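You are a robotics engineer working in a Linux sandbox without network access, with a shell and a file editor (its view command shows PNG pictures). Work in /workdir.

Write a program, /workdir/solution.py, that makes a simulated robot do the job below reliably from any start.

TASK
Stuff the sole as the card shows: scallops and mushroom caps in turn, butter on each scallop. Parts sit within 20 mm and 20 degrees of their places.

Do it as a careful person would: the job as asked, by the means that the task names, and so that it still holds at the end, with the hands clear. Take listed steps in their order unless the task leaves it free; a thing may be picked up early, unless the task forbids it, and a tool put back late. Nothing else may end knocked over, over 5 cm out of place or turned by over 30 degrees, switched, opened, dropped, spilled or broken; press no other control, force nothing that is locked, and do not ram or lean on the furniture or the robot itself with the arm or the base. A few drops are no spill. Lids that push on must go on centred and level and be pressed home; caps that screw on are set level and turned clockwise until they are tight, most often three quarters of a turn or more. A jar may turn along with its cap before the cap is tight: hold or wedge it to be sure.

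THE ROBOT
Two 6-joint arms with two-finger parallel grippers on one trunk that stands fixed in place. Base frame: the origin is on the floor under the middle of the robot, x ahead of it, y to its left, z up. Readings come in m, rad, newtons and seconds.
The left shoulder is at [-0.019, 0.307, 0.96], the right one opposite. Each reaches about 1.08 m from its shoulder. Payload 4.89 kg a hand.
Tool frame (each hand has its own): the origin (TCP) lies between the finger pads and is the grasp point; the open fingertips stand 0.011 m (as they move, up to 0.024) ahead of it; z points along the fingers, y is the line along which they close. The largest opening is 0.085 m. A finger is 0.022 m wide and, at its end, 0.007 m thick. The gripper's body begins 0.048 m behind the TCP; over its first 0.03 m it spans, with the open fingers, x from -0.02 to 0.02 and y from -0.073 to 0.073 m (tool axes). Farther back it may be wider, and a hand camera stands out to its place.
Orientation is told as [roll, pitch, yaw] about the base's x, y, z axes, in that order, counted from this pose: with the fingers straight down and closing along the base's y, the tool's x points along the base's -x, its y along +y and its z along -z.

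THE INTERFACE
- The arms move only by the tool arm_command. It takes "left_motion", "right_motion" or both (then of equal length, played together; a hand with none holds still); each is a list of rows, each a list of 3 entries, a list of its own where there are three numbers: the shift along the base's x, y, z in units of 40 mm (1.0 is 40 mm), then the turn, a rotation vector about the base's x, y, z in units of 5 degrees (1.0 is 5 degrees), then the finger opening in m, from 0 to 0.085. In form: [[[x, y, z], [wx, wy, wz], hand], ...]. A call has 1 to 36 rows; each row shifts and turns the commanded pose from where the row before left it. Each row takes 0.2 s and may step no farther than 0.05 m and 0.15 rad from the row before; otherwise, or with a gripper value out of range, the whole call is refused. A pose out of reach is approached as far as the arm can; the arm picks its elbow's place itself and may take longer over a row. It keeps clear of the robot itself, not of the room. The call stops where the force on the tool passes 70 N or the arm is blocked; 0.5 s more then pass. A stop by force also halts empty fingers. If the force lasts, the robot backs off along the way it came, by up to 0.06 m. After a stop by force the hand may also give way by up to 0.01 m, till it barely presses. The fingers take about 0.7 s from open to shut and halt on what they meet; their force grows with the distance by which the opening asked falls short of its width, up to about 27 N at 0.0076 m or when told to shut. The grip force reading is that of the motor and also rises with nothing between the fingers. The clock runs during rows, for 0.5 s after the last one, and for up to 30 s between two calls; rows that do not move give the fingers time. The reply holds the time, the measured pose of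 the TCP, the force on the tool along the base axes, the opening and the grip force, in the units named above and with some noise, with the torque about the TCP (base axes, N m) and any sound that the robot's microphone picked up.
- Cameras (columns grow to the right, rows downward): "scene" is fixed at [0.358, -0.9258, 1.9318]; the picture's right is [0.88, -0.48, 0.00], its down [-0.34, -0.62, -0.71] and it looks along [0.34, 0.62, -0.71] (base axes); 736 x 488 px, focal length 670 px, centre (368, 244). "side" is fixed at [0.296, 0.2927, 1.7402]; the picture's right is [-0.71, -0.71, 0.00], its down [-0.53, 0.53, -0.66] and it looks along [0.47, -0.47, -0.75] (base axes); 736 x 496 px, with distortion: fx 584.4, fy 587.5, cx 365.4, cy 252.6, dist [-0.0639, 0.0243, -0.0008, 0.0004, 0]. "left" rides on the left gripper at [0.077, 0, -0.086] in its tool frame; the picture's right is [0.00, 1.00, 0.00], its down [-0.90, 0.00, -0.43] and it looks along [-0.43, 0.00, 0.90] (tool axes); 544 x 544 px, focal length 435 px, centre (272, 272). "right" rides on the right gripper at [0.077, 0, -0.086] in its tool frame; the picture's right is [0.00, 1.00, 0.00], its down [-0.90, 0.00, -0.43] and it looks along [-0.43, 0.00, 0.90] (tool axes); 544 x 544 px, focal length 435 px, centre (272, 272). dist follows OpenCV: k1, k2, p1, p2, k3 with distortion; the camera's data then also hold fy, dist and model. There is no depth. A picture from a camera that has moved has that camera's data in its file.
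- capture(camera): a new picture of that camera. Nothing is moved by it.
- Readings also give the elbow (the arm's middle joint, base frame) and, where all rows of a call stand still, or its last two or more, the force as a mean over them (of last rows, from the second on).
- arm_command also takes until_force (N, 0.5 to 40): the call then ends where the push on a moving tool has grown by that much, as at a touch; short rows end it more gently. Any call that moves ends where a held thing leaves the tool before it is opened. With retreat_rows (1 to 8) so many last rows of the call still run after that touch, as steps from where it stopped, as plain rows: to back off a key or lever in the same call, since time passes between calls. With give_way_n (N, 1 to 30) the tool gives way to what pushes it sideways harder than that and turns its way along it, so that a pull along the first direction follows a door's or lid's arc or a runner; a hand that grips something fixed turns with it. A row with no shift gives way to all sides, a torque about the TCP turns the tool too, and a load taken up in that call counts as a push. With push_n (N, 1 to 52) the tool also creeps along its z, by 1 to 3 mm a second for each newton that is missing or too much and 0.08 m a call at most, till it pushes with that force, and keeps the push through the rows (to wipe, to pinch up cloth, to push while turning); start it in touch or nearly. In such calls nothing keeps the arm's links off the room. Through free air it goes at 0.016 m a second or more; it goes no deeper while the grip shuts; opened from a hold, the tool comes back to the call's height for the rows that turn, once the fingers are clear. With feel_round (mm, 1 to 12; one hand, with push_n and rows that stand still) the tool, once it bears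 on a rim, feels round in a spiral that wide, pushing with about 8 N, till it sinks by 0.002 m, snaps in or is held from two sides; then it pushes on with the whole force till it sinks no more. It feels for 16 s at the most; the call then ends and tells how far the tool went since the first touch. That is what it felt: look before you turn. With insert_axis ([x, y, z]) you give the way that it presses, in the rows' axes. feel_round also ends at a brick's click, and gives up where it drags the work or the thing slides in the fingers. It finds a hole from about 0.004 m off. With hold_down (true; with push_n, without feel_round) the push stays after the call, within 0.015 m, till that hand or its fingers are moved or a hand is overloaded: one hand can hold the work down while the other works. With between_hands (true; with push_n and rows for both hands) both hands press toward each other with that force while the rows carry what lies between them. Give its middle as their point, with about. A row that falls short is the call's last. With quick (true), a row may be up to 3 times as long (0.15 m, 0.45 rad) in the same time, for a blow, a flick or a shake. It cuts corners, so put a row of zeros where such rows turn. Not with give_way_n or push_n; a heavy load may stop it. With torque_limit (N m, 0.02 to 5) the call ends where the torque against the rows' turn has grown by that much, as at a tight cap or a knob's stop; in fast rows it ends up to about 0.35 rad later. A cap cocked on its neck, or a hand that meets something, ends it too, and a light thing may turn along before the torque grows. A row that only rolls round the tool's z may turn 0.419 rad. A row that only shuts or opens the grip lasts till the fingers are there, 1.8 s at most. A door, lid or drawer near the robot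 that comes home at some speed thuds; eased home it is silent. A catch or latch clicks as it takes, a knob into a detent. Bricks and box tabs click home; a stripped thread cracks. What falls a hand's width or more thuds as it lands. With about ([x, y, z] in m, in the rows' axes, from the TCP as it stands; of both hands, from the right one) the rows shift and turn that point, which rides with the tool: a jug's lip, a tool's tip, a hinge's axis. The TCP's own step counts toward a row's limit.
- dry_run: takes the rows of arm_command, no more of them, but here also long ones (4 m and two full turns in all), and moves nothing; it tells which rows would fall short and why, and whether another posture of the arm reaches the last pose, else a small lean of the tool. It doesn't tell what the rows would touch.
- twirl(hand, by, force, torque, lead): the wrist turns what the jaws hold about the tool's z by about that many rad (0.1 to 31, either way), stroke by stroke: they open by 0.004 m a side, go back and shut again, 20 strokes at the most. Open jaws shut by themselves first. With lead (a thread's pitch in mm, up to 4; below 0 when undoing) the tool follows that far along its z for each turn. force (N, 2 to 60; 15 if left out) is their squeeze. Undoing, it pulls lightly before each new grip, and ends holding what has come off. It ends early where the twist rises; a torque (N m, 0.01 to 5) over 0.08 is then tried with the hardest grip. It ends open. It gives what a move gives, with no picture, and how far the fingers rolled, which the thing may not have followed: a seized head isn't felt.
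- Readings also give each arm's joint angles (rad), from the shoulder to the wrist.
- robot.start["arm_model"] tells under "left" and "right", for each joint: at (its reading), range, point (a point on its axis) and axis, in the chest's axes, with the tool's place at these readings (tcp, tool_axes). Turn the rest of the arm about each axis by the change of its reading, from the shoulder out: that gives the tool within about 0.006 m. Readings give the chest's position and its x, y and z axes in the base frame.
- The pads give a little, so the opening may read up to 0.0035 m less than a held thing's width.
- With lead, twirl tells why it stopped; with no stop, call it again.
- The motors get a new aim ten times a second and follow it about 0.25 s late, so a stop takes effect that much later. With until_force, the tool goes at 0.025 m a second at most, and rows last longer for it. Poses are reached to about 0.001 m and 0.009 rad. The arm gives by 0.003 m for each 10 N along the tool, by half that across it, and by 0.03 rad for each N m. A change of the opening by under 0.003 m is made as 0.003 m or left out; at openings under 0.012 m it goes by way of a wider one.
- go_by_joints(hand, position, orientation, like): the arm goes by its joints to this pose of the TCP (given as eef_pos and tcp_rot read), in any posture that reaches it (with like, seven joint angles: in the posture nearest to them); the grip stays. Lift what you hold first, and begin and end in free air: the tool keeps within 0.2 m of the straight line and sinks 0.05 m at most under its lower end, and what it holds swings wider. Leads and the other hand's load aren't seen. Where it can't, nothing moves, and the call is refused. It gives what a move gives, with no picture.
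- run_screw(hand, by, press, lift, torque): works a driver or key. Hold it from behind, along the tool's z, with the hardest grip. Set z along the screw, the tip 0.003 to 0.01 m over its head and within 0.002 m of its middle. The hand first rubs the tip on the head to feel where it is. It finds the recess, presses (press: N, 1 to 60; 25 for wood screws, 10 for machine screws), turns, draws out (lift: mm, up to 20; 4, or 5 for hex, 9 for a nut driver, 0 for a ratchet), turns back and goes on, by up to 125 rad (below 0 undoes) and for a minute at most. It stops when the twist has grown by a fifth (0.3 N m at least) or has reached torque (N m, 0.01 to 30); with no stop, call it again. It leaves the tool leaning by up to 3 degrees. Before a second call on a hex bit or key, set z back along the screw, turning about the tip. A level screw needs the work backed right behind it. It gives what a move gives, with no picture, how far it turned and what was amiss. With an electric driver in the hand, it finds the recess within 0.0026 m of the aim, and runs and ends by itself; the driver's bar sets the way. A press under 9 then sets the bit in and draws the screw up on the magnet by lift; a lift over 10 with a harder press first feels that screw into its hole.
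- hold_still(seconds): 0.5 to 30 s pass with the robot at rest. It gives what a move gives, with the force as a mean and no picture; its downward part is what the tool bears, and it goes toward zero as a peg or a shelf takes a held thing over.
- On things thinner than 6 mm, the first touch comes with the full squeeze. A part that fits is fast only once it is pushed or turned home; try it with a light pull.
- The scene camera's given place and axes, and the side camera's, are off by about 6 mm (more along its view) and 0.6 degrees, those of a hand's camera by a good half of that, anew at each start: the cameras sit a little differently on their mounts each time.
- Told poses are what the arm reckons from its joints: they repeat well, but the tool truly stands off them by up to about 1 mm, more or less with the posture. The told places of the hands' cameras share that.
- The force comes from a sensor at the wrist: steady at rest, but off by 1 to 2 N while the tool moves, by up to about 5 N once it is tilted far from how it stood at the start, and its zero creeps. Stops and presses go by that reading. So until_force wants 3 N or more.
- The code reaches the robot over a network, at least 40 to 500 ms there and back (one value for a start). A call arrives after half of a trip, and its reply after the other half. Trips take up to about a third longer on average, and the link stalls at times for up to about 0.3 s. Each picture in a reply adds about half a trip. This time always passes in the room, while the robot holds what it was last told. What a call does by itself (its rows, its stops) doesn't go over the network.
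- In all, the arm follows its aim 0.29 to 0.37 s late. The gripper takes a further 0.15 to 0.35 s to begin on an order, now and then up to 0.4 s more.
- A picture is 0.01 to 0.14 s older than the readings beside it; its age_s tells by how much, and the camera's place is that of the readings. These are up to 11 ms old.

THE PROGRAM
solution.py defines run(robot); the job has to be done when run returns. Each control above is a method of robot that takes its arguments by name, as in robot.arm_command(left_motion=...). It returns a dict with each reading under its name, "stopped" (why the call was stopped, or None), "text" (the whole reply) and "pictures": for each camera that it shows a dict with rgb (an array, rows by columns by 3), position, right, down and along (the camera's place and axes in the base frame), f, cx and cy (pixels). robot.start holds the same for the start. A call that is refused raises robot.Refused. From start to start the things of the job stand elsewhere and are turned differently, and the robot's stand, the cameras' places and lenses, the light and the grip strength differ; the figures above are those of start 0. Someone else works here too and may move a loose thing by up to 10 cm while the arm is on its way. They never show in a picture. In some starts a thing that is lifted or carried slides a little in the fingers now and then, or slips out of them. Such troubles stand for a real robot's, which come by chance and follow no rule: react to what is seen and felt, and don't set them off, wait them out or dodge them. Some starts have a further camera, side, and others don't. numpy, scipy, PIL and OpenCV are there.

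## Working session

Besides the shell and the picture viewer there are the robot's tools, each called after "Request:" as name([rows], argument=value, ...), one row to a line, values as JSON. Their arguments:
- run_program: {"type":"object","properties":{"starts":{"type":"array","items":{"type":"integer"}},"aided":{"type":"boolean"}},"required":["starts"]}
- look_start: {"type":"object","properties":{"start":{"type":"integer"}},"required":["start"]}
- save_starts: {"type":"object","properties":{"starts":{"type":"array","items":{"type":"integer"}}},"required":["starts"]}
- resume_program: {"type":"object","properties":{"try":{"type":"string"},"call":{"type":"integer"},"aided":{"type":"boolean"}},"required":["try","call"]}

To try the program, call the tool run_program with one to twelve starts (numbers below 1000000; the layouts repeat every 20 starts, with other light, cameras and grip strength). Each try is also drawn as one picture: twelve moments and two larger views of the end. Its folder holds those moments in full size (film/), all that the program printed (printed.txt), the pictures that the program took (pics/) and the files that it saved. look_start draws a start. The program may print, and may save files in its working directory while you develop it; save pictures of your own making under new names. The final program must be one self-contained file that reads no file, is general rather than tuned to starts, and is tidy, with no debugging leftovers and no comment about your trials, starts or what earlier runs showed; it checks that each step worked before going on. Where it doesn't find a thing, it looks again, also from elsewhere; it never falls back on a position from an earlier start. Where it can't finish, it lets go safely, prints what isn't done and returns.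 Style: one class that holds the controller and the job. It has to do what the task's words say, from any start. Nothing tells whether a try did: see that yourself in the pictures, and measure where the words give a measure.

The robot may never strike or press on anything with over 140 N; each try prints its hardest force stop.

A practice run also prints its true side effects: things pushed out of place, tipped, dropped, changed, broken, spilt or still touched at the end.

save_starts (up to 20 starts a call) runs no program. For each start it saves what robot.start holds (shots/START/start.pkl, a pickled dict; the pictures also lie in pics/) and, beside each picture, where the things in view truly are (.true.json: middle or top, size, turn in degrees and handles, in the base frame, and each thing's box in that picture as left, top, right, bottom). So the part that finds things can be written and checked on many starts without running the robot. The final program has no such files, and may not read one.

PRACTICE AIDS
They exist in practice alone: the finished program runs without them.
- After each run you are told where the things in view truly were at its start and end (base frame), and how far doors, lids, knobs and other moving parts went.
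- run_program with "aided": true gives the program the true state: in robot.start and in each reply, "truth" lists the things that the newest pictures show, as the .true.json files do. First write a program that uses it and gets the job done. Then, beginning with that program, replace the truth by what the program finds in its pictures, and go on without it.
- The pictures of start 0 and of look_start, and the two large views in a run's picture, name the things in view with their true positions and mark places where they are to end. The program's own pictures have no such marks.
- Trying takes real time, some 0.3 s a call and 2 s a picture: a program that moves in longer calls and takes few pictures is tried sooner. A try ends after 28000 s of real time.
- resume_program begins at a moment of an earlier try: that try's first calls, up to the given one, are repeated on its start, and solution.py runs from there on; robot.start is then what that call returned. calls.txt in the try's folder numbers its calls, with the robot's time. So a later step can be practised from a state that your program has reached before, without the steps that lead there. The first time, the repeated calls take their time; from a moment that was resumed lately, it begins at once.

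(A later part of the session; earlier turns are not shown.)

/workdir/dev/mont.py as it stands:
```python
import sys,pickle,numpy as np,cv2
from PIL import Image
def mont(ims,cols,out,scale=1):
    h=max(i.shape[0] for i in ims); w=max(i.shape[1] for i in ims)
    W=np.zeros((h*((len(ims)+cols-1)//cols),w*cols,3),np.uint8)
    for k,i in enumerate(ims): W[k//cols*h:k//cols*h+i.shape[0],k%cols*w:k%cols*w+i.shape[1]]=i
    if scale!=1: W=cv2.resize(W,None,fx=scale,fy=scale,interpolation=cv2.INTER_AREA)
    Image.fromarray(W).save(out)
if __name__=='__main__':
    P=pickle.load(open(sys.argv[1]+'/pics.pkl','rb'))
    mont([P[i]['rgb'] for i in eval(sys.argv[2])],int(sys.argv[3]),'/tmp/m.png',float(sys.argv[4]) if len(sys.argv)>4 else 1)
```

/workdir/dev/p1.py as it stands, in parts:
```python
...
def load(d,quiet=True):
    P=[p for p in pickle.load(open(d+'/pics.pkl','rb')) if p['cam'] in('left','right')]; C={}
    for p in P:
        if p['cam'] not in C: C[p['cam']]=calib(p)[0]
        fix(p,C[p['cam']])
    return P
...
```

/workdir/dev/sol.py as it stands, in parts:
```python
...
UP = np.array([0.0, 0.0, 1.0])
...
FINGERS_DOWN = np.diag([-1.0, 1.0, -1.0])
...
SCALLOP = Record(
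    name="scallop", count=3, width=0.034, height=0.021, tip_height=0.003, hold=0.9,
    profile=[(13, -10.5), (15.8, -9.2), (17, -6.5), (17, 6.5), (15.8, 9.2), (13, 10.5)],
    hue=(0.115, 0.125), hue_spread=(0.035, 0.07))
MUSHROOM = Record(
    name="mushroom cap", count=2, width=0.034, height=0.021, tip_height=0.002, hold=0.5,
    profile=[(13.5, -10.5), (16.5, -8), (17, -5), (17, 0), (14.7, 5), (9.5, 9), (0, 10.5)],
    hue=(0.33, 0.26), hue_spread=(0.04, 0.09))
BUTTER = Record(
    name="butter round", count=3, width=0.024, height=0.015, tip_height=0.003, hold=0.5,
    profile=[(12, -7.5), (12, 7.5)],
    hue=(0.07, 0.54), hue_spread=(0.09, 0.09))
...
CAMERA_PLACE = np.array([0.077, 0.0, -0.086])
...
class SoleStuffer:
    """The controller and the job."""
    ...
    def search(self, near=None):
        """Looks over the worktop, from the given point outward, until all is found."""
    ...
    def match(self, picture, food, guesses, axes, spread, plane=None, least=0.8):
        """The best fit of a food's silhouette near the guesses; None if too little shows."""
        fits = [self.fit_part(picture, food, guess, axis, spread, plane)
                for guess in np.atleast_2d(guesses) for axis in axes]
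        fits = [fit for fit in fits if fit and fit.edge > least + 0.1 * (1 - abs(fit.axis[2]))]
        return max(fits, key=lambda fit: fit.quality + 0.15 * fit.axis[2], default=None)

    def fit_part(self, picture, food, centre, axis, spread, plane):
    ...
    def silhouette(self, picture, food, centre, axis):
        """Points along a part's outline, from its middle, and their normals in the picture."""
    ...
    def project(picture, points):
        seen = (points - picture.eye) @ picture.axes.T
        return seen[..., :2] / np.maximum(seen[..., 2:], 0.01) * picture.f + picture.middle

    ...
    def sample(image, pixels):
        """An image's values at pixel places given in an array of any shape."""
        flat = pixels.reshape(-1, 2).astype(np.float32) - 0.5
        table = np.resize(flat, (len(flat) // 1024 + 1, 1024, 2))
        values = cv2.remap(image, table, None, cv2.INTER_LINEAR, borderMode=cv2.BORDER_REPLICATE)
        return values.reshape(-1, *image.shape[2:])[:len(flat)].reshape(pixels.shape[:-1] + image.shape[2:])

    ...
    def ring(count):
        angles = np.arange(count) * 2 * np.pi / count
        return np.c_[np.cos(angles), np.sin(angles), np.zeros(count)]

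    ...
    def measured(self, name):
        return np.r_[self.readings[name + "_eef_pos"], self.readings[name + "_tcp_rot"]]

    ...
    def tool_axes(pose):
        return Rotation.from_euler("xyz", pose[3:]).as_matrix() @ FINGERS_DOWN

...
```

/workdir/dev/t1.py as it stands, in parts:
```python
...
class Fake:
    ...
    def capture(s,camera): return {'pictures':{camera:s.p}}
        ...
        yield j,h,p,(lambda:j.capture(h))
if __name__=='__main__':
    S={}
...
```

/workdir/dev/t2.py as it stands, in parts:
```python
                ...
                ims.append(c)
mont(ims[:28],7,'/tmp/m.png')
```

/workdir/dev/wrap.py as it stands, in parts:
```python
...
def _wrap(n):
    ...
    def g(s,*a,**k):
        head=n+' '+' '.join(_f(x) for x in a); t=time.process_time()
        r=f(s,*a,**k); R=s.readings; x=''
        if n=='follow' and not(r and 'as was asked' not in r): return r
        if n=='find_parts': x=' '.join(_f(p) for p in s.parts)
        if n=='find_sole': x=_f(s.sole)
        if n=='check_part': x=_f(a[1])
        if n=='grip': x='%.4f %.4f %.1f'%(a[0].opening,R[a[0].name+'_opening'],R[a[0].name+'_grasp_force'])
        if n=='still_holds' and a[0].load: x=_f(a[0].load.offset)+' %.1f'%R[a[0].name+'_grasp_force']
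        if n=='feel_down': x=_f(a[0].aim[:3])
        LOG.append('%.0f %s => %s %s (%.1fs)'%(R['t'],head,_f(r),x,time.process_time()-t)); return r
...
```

```bash
cd /workdir && sed 's/ right / r /; s/ left / l /; s/\.0\([],]\)/\1/g' runs/011_start2/log.txt | cut -c1-260 | head -95
```

```text
6 look (0.76, -0.3) => pic  (0.1s)
6 find_sole pic => False None (0.4s)
6 find_parts pic => None s[705.7, -367.2, 891.7] s[658.3, -367.7, 891.7] s[611.1, -368.5, 891.6] m[659.5, -429.4, 888.4] m[611.2, -430.9, 885.5] b[753.4, -366.9, 888.6] b[754.2, -428.1, 886.5] b[706.5, -428.1, 888.5] (0.6s)
14 look (0.76, 0.13) => pic  (0.1s)
14 find_sole pic => True [721.4, 59.3, 913, -705.1] (0.3s)
14 find_parts pic => None s[705.7, -367.2, 891.7] s[658.3, -367.7, 891.7] s[611.1, -368.5, 891.6] m[659.5, -429.4, 888.4] m[611.2, -430.9, 885.5] b[753.4, -366.9, 888.6] b[754.2, -428.1, 886.5] b[706.5, -428.1, 888.5] (0.0s)
16 look [721.4, 59.3] None => pic  (0.1s)
16 find_sole pic => True [721.2, 59.3, 912.4, -701.6] (0.3s)
16 find_parts pic => None s[705.7, -367.2, 891.7] s[658.3, -367.7, 891.7] s[611.1, -368.5, 891.6] m[659.5, -429.4, 888.4] m[611.2, -430.9, 885.5] b[753.4, -366.9, 888.6] b[754.2, -428.1, 886.5] b[706.5, -428.1, 888.5] (0.0s)
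23 check_part r s[705.7, -367.2, 891.7] => True s[704.4, -368.6, 887.8] (0.3s)
30 feel_down r 0.0490 0.0025 => False [704.4, -368.6, 905.2] (0.0s)
34 feel_down r 0.0120 => True [704.4, -368.6, 896.9] (0.0s)
44 grip r scall 0.0340 0.0000 => True 0.0331 0.0337 1.8 (0.0s)
44 pick plan(right s[705.7, -367.2, 891.7] -> [778.2, 7.2, 912.4] pick 0/0 put [  0. -40.] cost 12.7) => True  (0.3s)
53 still_holds r => pic [-1.4, 0, 15.5] 1.8 (0.0s)
53 check_seat pic scall 1 => True  (0.0s)
57 feel_down r 0.0140 0.0025 => False [777.1, 8.1, 949.5] (0.0s)
61 feel_down r 0.0230 => True [777.1, 8.1, 940] (0.0s)
65 check_part r s[777.9, 6, 924.5] => True s[777.6, 7.1, 926.1] (0.2s)
70 check_part r m[659.5, -429.4, 888.4] => True m[657.8, -431.4, 886.8] (0.2s)
77 feel_down r 0.0490 0.0025 => False [657.8, -431.4, 904.2] (0.0s)
80 feel_down r 0.0120 => True [657.8, -431.4, 896.9] (0.0s)
86 grip r mushr 0.0340 0.0000 => True 0.0333 0.0340 0.8 (0.0s)
86 pick plan(right m[659.5, -429.4, 888.4] -> [748.7, 32.1, 912.4] pick 0/0 put [  0. -40.] cost 14.4) => True  (0.3s)
95 still_holds r => pic [-2.9, -0, 14.4] 0.4 (0.0s)
95 check_seat pic mushr 2 => True  (0.0s)
99 feel_down r 0.0140 0.0025 => False [746.5, 34, 948.4] (0.0s)
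103 feel_down r 0.0230 => True [746.5, 34, 938] (0.0s)
108 check_part r m[748.2, 31, 923.6] => True m[747.3, 32.2, 925.7] (0.3s)
112 check_part r s[658.3, -367.7, 891.7] => True s[656.4, -369.2, 887.8] (0.3s)
119 feel_down r 0.0490 0.0025 => False [656.4, -369.2, 905.2] (0.0s)
122 feel_down r 0.0120 => True [656.4, -369.2, 897.2] (0.0s)
133 grip r scall 0.0340 0.0000 => True 0.0331 0.0337 1.6 (0.0s)
133 pick plan(right s[658.3, -367.7, 891.7] -> [719.2, 57, 912.4] pick 0/0 put [  0. -40.] cost 13.1) => True  (0.3s)
142 still_holds r => pic [-6.6, 0, 15.3] 1.1 (0.0s)
142 check_seat pic scall 3 => True  (0.0s)
146 feel_down r 0.0140 0.0025 => False [714.2, 61.3, 949.3] (0.0s)
150 feel_down r 0.0230 => True [714.2, 61.3, 938.7] (0.0s)
155 check_part r s[717.6, 56.7, 923.4] => True s[714.3, 60.4, 925.8] (0.2s)
160 check_part r m[611.2, -430.9, 885.5] => True m[610.1, -431.9, 885.9] (0.2s)
166 feel_down r 0.0490 0.0025 => False [610.1, -431.9, 903.3] (0.0s)
169 feel_down r 0.0120 => True [610.1, -431.9, 897] (0.0s)
175 grip r mushr 0.0340 0.0000 => True 0.0333 0.0340 0.7 (0.0s)
175 pick plan(right m[611.2, -430.9, 885.5] -> [689.7, 81.9, 912.4] pick 0/0 put [  0. -40.] cost 15.8) => True  (0.3s)
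185 still_holds r => pic [-3.7, -0, 14.4] 0.4 (0.0s)
185 check_seat pic mushr 4 => True  (0.0s)
189 feel_down r 0.0140 0.0025 => False [686.9, 84.3, 948.4] (0.0s)
193 feel_down r 0.0230 => True [686.9, 84.3, 938.1] (0.0s)
198 check_part r m[688.3, 81.3, 923.7] => True m[686.5, 84.3, 925] (0.3s)
203 check_part r s[611.1, -368.5, 891.6] => True s[608.4, -369.9, 887.7] (0.2s)
210 feel_down r 0.0490 0.0025 => False [608.4, -369.9, 905.1] (0.0s)
213 feel_down r 0.0120 => True [608.4, -369.9, 896.7] (0.0s)
224 grip r scall 0.0340 0.0000 => True 0.0331 0.0337 1.2 (0.0s)
224 pick plan(right s[611.1, -368.5, 891.6] -> [660.3, 106.9, 912.4] pick 0/0 put [  0. -40.] cost 14.6) => True  (0.3s)
233 still_holds r => pic [-1, 0, 15.8] 1.6 (0.0s)
233 check_seat pic scall 5 => True  (0.0s)
237 feel_down r 0.0140 0.0025 => False [659.5, 107.5, 949.8] (0.0s)
242 feel_down r 0.0230 => True [659.5, 107.5, 937.9] (0.0s)
246 check_part r s[658.6, 107.2, 922.1] => True s[658.2, 109, 923.8] (0.3s)
251 check_part r b[753.4, -366.9, 888.6] => True b[753.7, -367.6, 882.4] (0.2s)
258 feel_down r 0.0490 0.0025 => False [753.7, -367.6, 904] (0.0s)
261 feel_down r 0.0120 => True [753.7, -367.6, 898.3] (0.0s)
272 grip r butte 0.0240 0.0000 => True 0.0231 0.0236 1.5 (0.0s)
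272 pick plan(right b[753.4, -366.9, 888.6] -> [777.6, 7.1, 936.6] pick 0/0 put [  0. -40.] cost 11.6) => True  (0.3s)
280 still_holds r => pic [-4.3, -0, 19] 1.0 (0.0s)
280 check_seat pic butte 1 => True  (0.0s)
284 feel_down r 0.0140 0.0025 => False [774.6, 10, 974.1] (0.0s)
288 feel_down r 0.0140 => False [774.6, 10, 960.1] (0.0s)
293 check_part r b[775.4, 6.4, 940.3] => True b[776.7, 7.1, 941.4] (0.2s)
298 check_part r b[706.5, -428.1, 888.5] => True b[707, -430.6, 882.1] (0.2s)
304 feel_down r 0.0490 0.0025 => False [707, -430.6, 903.7] (0.0s)
307 feel_down r 0.0120 => True [707, -430.6, 898.2] (0.0s)
322 grip r butte 0.0240 0.0000 => True 0.0229 0.0236 1.6 (0.0s)
322 pick plan(right b[706.5, -428.1, 888.5] -> [714.3, 60.4, 936.3] pick 0/0 put [  0. -40.] cost 15.0) => True  (0.3s)
332 still_holds r => pic [-9.5, 0, 19.1] 1.4 (0.0s)
332 check_seat pic butte 3 => True  (0.0s)
336 feel_down r 0.0140 0.0025 => False [707.6, 66.8, 973.9] (0.0s)
341 feel_down r 0.0140 => False [707.6, 66.8, 959.9] (0.0s)
346 check_part r b[711.8, 59.4, 940.7] => True b[709, 65.1, 942] (0.3s)
349 check_part r b[709, 65.1, 942] => True b[707.1, 65.4, 945.2] (0.3s)
355 feel_down r 0.0490 0.0025 => False [707.1, 65.4, 966.8] (0.0s)
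359 feel_down r 0.0120 => True [707.1, 65.4, 955.1] (0.0s)
370 grip r butte 0.0240 0.0000 => True 0.0231 0.0236 1.5 (0.0s)
370 pick plan(right b[709, 65.1, 942] -> [714.9, 60.7, 936.3] pick 0/0 put [  0. -40.] cost 0.4) => True  (0.3s)
375 still_holds r => pic [6.6, 0, 19.1] 1.7 (0.0s)
375 check_seat pic butte 3 => True  (0.0s)
379 feel_down r 0.0140 0.0025 => False [727.5, 56.1, 974] (0.0s)
384 feel_down r 0.0140 => False [727.5, 56.1, 960] (0.0s)
388 check_part r b[719.4, 58.5, 941.4] => True b[731.6, 48.5, 940.6] (0.2s)
391 check_part r b[731.6, 48.5, 940.6] => True b[731.1, 49, 941.9] (0.2s)
398 feel_down r 0.0490 0.0025 => False [731.1, 49, 963.5] (0.0s)
401 feel_down r 0.0120 => True [731.1, 49, 958.6] (0.0s)
403 check_part r b[731.1, 49, 941.9] => True b~[738.8, 48.1, 934.5] (0.2s)
403 pick plan(right b[731.6, 48.5, 940.6] -> [722.5, 60.3, 936.3] pick 0/0 put [  0. -40.] cost 0.7) => False  (0.5s)
408 check_part r b[754.2, -428.1, 886.5] => True b[754.8, -430, 882.8] (0.2s)
```

```bash
cd /workdir && sed 's/ right / r /; s/ left / l /; s/\.0\([],]\)/\1/g' runs/011_start2/log.txt | cut -c1-260 | sed -n '96,200p' | grep -v feel_down | grep -v "^[0-9]* look" | cut -c1-250 | head -42; echo ======; sed 's/ right / r /; s/ left / l /; s/\.0\([],]\)/\1/g' runs/011_start14/log.txt | grep -E "pick|False [sm]|still|follow|check_seat.*False" | cut -c1-150
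```

```text
424 grip r butte 0.0240 0.0000 => True 0.0233 0.0236 0.5 (0.0s)
424 pick plan(right b[754.2, -428.1, 886.5] -> [722.5, 60.3, 936.3] pick 0/0 put [  0. -40.] cost 17.7) => True  (0.3s)
433 still_holds r => pic [-8.3, 0, 19.1] 0.8 (0.0s)
433 check_seat pic butte 3 => True  (0.0s)
447 check_part r b[722.2, 63, 939.7] => True b[718.1, 67.4, 939.7] (0.2s)
449 check_part r b[718.1, 67.4, 939.7] => True b[716.3, 68.1, 941.5] (0.2s)
465 grip r butte 0.0240 0.0000 => True 0.0233 0.0236 1.2 (0.0s)
465 pick plan(right b[718.1, 67.4, 939.7] -> [722.5, 63.1, 936.3] pick 0/-30 put [  0. -40.] cost 2.3) => True  (0.3s)
469 still_holds r => pic [-0.8, 0, 20.2] 0.8 (0.0s)
469 check_seat pic butte 3 => True  (0.0s)
482 check_part r b[723.5, 63.4, 940.1] => True b[722.5, 64, 940.3] (0.2s)
484 check_part r b~[738.8, 48.1, 934.5] => True b[722.6, 63.8, 940.1] (0.2s)
484 pick plan(right b~[738.8, 48.1, 934.5] -> [639.4, -34.6, 902.4] pick -8/-50 put [ 48. -70.] cost 86.4) => False  (0.2s)
487 check_part r b[722.6, 63.8, 940.1] => True b[723.2, 64.2, 938.9] (0.2s)
503 grip r butte 0.0240 0.0000 => True 0.0233 0.0236 1.0 (0.0s)
503 pick plan(right b[722.6, 63.8, 940.1] -> [658.2, 109, 934.3] pick 0/0 put [  0. -40.] cost 18.2) => True  (0.3s)
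508 still_holds r => pic [0.8, 0, 19.7] 0.9 (0.0s)
508 check_seat pic butte 5 => True  (0.0s)
521 check_part r b[657.5, 109.2, 938.4] => True b[656.6, 110.1, 938.3] (0.2s)
530 find_sole pic => True [721.2, 59.3, 912.4, -701.6] (0.3s)
530 find_parts pic => None s[777.9, 7.3, 926.1] s[724.6, 63.1, 925.8] s[658.2, 109.1, 923.8] m[747.3, 32.2, 925.7] m[686.5, 84.3, 925] b[776.7, 7.1, 941.4] b[656.6, 110.1, 938.3] (0.9s)
538 find_parts pic => None s[777.9, 7.3, 926.1] s[724.6, 63.1, 925.8] s[658.2, 109.1, 923.8] m[747.3, 32.2, 925.7] m[686.5, 84.3, 925] b[776.7, 7.1, 941.4] b[656.6, 110.1, 938.3] (0.0s)
544 find_parts pic => None s[777.9, 7.3, 926.1] s[724.6, 63.1, 925.8] s[658.2, 109.1, 923.8] m[747.3, 32.2, 925.7] m[686.5, 84.3, 925] b[776.7, 7.1, 941.4] b[656.6, 110.1, 938.3] (0.9s)
552 find_parts pic => None s[777.9, 7.3, 926.1] s[724.6, 63.1, 925.8] s[658.2, 109.1, 923.8] m[747.3, 32.2, 925.7] m[686.5, 84.3, 925] b[776.7, 7.1, 941.4] b[656.6, 110.1, 938.3] (0.4s)
558 find_parts pic => None s[777.9, 7.3, 926.1] s[724.6, 63.1, 925.8] s[658.2, 109.1, 923.8] m[747.3, 32.2, 925.7] m[686.5, 84.3, 925] b[776.7, 7.1, 941.4] b[656.6, 110.1, 938.3] (0.0s)
564 find_parts pic => None s[777.9, 7.3, 926.1] s[724.6, 63.1, 925.8] s[658.2, 109.1, 923.8] m[747.3, 32.2, 925.7] m[686.5, 84.3, 925] b[776.7, 7.1, 941.4] b[656.6, 110.1, 938.3] (0.0s)
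567 find_parts pic => None s[777.9, 7.3, 926.1] s[724.6, 63.1, 925.8] s[658.2, 109.1, 923.8] m[747.3, 32.2, 925.7] m[686.5, 84.3, 925] b[776.7, 7.1, 941.4] b[656.6, 110.1, 938.3] (0.0s)
570 find_parts pic => None s[777.9, 7.3, 926.1] s[724.6, 63.1, 925.8] s[658.2, 109.1, 923.8] m[747.3, 32.2, 925.7] m[686.5, 84.3, 925] b[776.7, 7.1, 941.4] b[656.6, 110.1, 938.3] (0.6s)
577 find_parts pic => None s[777.9, 7.3, 926.1] s[724.6, 63.1, 925.8] s[658.2, 109.1, 923.8] m[747.3, 32.2, 925.7] m[686.5, 84.3, 925] b[776.7, 7.1, 941.4] b[656.6, 110.1, 938.3] (0.9s)
581 find_parts pic => None s[777.9, 7.3, 926.1] s[724.6, 63.1, 925.8] s[658.2, 109.1, 923.8] m[747.3, 32.2, 925.7] m[686.5, 84.3, 925] b[776.7, 7.1, 941.4] b[656.6, 110.1, 938.3] (0.0s)
586 find_parts pic => None s[777.9, 7.3, 926.1] s[724.6, 63.1, 925.8] s[658.2, 109.1, 923.8] m[747.3, 32.2, 925.7] m[686.5, 84.3, 925] b[776.7, 7.1, 941.4] b[656.6, 110.1, 938.3] (0.1s)
589 find_parts pic => None s[777.9, 7.3, 926.1] s[724.6, 63.1, 925.8] s[658.2, 109.1, 923.8] m[747.3, 32.2, 925.7] m[686.5, 84.3, 925] b[776.7, 7.1, 941.4] b[656.6, 110.1, 938.3] (0.5s)
597 find_parts pic => None s[777.9, 7.3, 926.1] s[724.6, 63.1, 925.8] s[658.2, 109.1, 923.8] m[747.3, 32.2, 925.7] m[686.5, 84.3, 925] b[776.7, 7.1, 941.4] b[656.6, 110.1, 938.3] b~?[749.8, 59.4, 929] (0.7s)
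601 check_part l b~?[749.8, 59.4, 929] => False b~?[749.8, 59.4, 929] (0.2s)
601 pick plan(left b~?[749.8, 59.4, 929] -> [639.4, -34.6, 902.4] pick -8/-10 put [  48. -100.] cost 67.4) => False  (0.2s)
604 find_parts pic => None s[777.9, 7.3, 926.1] s[724.6, 63.1, 925.8] s[658.2, 109.1, 923.8] m[747.3, 32.2, 925.7] m[686.5, 84.3, 925] b[776.7, 7.1, 941.4] b[656.6, 110.1, 938.3] (1.0s)
606 find_parts pic => None s[777.9, 7.3, 926.1] s[724.6, 63.1, 925.8] s[658.2, 109.1, 923.8] m[747.3, 32.2, 925.7] m[686.5, 84.3, 925] b[776.7, 7.1, 941.4] b[656.6, 110.1, 938.3] b~?[757.7, 51.1, 902.5] (0.9s)
610 check_part l b~?[757.7, 51.1, 902.5] => False b~?[757.7, 51.1, 902.5] (0.2s)
610 pick plan(left b~?[757.7, 51.1, 902.5] -> [639.4, -34.6, 902.4] pick -8/-10 put [  48. -100.] cost 74.4) => False  (0.2s)
613 find_parts pic => None s[777.9, 7.3, 926.1] s[724.6, 63.1, 925.8] s[658.2, 109.1, 923.8] m[747.3, 32.2, 925.7] m[686.5, 84.3, 925] b[776.7, 7.1, 941.4] b[656.6, 110.1, 938.3] b~?[759.3, 55.4, 902.3] (1.0s)
618 check_part l b~?[759.3, 55.4, 902.3] => False b~?[759.3, 55.4, 902.3] (0.2s)
618 pick plan(left b~?[759.3, 55.4, 902.3] -> [639.4, -34.6, 902.4] pick -8/60 put [  48. -100.] cost 66.9) => False  (0.2s)
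======
51 pick plan(left s[754.2, -220.9, 891.9] -> [925.6, 156.3, 916] pick -16/-10 put [-16. -40.] cost 15.1) => True  (0.3s)
59 still_holds l => pic [-2.9, -0, 17.9] 2.0 (0.0s)
98 pick plan(right m[804, -281.2, 882.7] -> [790.8, 110.9, 906] pick -8/0 put [-8.  0.] cost 25.0) => True  (0.3s)
106 still_holds r => pic [-2.6, -0, 15.9] 0.8 (0.0s)
130 check_part l m[790.2, 111.7, 913.6] => False m[790.2, 111.7, 913.6] (0.2s)
130 pick plan(left m[790.2, 111.7, 913.6] -> [896.2, 181.3, 916] pick 0/0 put [  0. -40.] cost 5.0) => False  (0.2s)
196 pick plan(left m?[787.9, 113.4, 918.8] -> [896.2, 181.3, 916] pick 0/0 put [  0. -40.] cost 4.1) => True  (0.3s)
202 still_holds l => pic [-2.5, -0, 14.8] 0.5 (0.0s)
245 pick plan(right s[848, -221.3, 891.9] -> [790.8, 110.9, 906] pick -8/0 put [-8.  0.] cost 23.6) => True  (0.3s)
253 still_holds r => pic [-0.8, -0, 16.6] 2.1 (0.0s)
297 pick plan(left s[789.8, 112.9, 915.2] -> [866.8, 206.4, 916] pick 0/0 put [  0. -40.] cost 4.9) => True  (0.3s)
302 still_holds l => pic [-0.5, -0, 15.4] 2.1 (0.0s)
340 pick plan(right m[755, -281, 887.5] -> [790.8, 110.9, 906] pick -8/0 put [-8.  0.] cost 26.4) => True  (0.3s)
348 still_holds r => pic [-1.5, -0, 15.5] 0.3 (0.0s)
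372 check_part l m[790.5, 114.5, 914.2] => False m[790.5, 114.5, 914.2] (0.2s)
372 pick plan(left m[790.5, 114.5, 914.2] -> [837.4, 231.4, 916] pick 0/0 put [  0. -40.] cost 5.0) => False  (0.2s)
436 pick plan(left m?[789.5, 115.7, 916.9] -> [837.4, 231.4, 916] pick 0/0 put [  0. -40.] cost 4.0) => True  (0.4s)
441 still_holds l => pic [-1.8, 0, 14.5] 0.6 (0.0s)
484 pick plan(right s[800.6, -221.7, 893.7] -> [790.8, 110.9, 906] pick -8/0 put [-8.  0.] cost 25.1) => True  (0.3s)
491 still_holds r => pic [-1.1, 0, 16.9] 2.5 (0.0s)
535 pick plan(left s[789.4, 111.6, 914.6] -> [808.1, 256.4, 916] pick 0/0 put [  0. -40.] cost 5.6) => True  (0.3s)
541 still_holds l => pic [-1.9, 0, 15.3] 1.8 (0.0s)
584 pick plan(right b[897.7, -219.8, 884.3] -> [790.8, 110.9, 906] pick -8/0 put [-8.  0.] cost 22.3) => True  (0.3s)
592 still_holds r => pic [-3.8, 0, 20.3] 0.7 (0.0s)
631 pick plan(left b[790.2, 114.3, 909.1] -> [927.6, 158.1, 933.8] pick -12/0 put [-12. -40.] cost 7.3) => True  (0.3s)
636 still_holds l => pic [-4, 0, 21.4] 0.0 (0.0s)
678 pick plan(right b[851.6, -281.5, 882.5] -> [790.8, 110.9, 906] pick -8/0 put [-8.  0.] cost 25.7) => True  (0.3s)
687 still_holds r => pic [-4.1, -0, 20.2] 1.5 (0.0s)
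725 pick plan(left b[788.7, 110.9, 909] -> [867.1, 210.8, 936.6] pick 0/0 put [  0. -40.] cost 5.2) => True  (0.3s)
730 still_holds l => pic [-1.7, -0, 19.1] 0.7 (0.0s)
768 pick plan(right b[897.1, -281.7, 886.1] -> [790.8, 110.9, 906] pick -8/0 put [-8.  0.] cost 27.3) => True  (0.3s)
776 still_holds r => pic [-2.3, -0, 20.7] 0.8 (0.0s)
820 pick plan(left b[791.3, 112.8, 909.3] -> [806.6, 260.5, 933.1] pick 0/0 put [  0. -40.] cost 5.8) => True  (0.3s)
825 still_holds l => pic [9.1, 0, 18.5] 1.3 (0.0s)
858 pick plan(left b[815.4, 254.1, 937.4] -> [806.6, 260.6, 933.1] pick 0/0 put [  0. -40.] cost 0.6) => True  (0.3s)
862 still_holds l => pic [0.3, -0, 18.4] 1.3 (0.0s)
```

```bash
cd /workdir && ls runs/011_start2/pics | head -8; ls runs/011_start2/pics | wc -l; cat runs/011_start2/pics/$(ls runs/011_start2/pics | grep right.json | sed -n 3p) | tr -d ' \n' | cut -c1-500; echo; sed -n 1,6p runs/011_start2/calls.txt | cut -c1-200; python3 -c "
from PIL import Image; import glob
f=sorted(glob.glob('runs/011_start2/pics/*.png')+glob.glob('runs/011_start2/pics/*.jpg')); print(len(f),Image.open(f[5]).size)"
```

```text
000_left.json
000_left.png
000_right.json
000_right.png
000_scene.json
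000_scene.png
000_side.json
000_side.png
160
{"position":[0.6291,-0.3676,1.0459],"right":[-0.0013,1.0,-0.0031],"down":[0.9024,0.0025,0.4309],"along":[0.4309,-0.0022,-0.9024],"f":434.6,"cx":272.0,"cy":272.0,"age_s":0.017}

1 3.8 s arm_command
2 6.4 s arm_command
3 6.6 s capture
4 10.4 s arm_command
5 13.7 s arm_command
6 13.9 s capture
80 (544, 544)
```

```bash
cd /workdir/dev && cat > t5.py <<'EOF'
from t1 import *
import json,re
from PIL import Image
def replay(d):
    """yields (j,hand,pic,raw,logline) using the log's order"""
    r=Fake(); j=SoleStuffer(r)
    F=[f for f in sorted(glob.glob(d+'/pics/*.png')) if '/000_' not in f]
    L=[]; lines=open(d+'/log.txt').read().split('\n')
    for a,l in enumerate(lines):
        w=l.split()
        if len(w)<2: continue
        if w[1] in('look','check_part','still_holds'): L.append(l)
        if w[1]=='feel_down' and w[3]=='0.0490': L.append('0 down')
    for f,l in zip(F,L):
        c=json.load(open(f[:-3]+'json')); c['rgb']=np.array(Image.open(f).convert('RGB')); name=f.split('_')[-1][:-4]
        h=[h for h in j.hands if h.name==name][0]
        A=np.array([c['right'],c['down'],c['along']]); M=np.array([[0,1,0],[-.902,0,-.431],[-.431,0,.902]])
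        T=A.T@M; u,_,v=np.linalg.svd(T); T=u@v
        j.readings={name+'_eef_pos':c['position']-T@CAMERA_PLACE,name+'_tcp_rot':Rotation.from_matrix(T@FINGERS_DOWN).as_euler('xyz'),name+'_opening':.0851 if ' look ' in l else .04}
        r.p=c
        yield j,h,j.capture(h),c['rgb'],l
def crop(j,pic,raw,X,fits,half=110,sc=1.2,txt=''):
    u=j.project(pic,X); x0,y0=int(u[0])-half,int(u[1])-half
    im=np.pad(raw,((200,200),(200,200),(0,0)))
    c=cv2.resize(im[y0+200:y0+200+2*half,x0+200:x0+200+2*half],None,fx=sc,fy=sc,interpolation=cv2.INTER_CUBIC).copy()
    for (f,C,ax),col in zip(fits,[(255,0,0),(0,255,255),(0,255,0)]):
        rim,n=j.silhouette(pic,f,C,ax)
        for w in j.project(pic,C+rim): cv2.circle(c,(int((w[0]-x0)*sc),int((w[1]-y0)*sc)),1,col,-1)
    cv2.putText(c,txt,(2,12),0,.42,(255,255,0),1); return c
if __name__=='__main__':
    ims=[]
    for d in('../runs/011_start2','../runs/011_start14'):
        for j,h,pic,raw,l in replay(d):
            if 'check_part' in l: f={'s':SCALLOP,'m':MUSHROOM,'b':BUTTER}[l.split()[3][0]]
            if 'still_holds' in l:
                o=np.array(eval(re.search(r'\[.*\]',l).group()))/1000
                if abs(o[0])<.004: continue
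                pose=j.measured(h.name); ax=j.tool_axes(pose); X=pose[:3]+ax@[0,0,o[2]]
                r=j.match(pic,f,X,[UP],.008,plane=ax.T[::2],least=.6)
                ims.append(crop(j,pic,raw,X,[(f,X,UP)]+([(f,r.centre,UP)] if r else []),txt='%s %.2f'%(((r.centre-X)@ax*1000).round(),r.edge) if r else ''))
            if 'check_part' in l and 'False' in l and len(ims)<18:
                X=np.array(eval(re.search(r'\[.*?\]',l).group()))/1000
                r=j.fit_part(pic,f,X,UP,.015,None)
                hue=j.sample(pic.hue,j.project(pic,X+j.ring(8)*.008)).mean(0)
                ims.append(crop(j,pic,raw,X,[(f,X,UP)],txt='%s %s'%(hue,r and r.edge)))
    mont(ims,6,'/tmp/m.png')
EOF
python3 t5.py
```

```text
(no output)
```

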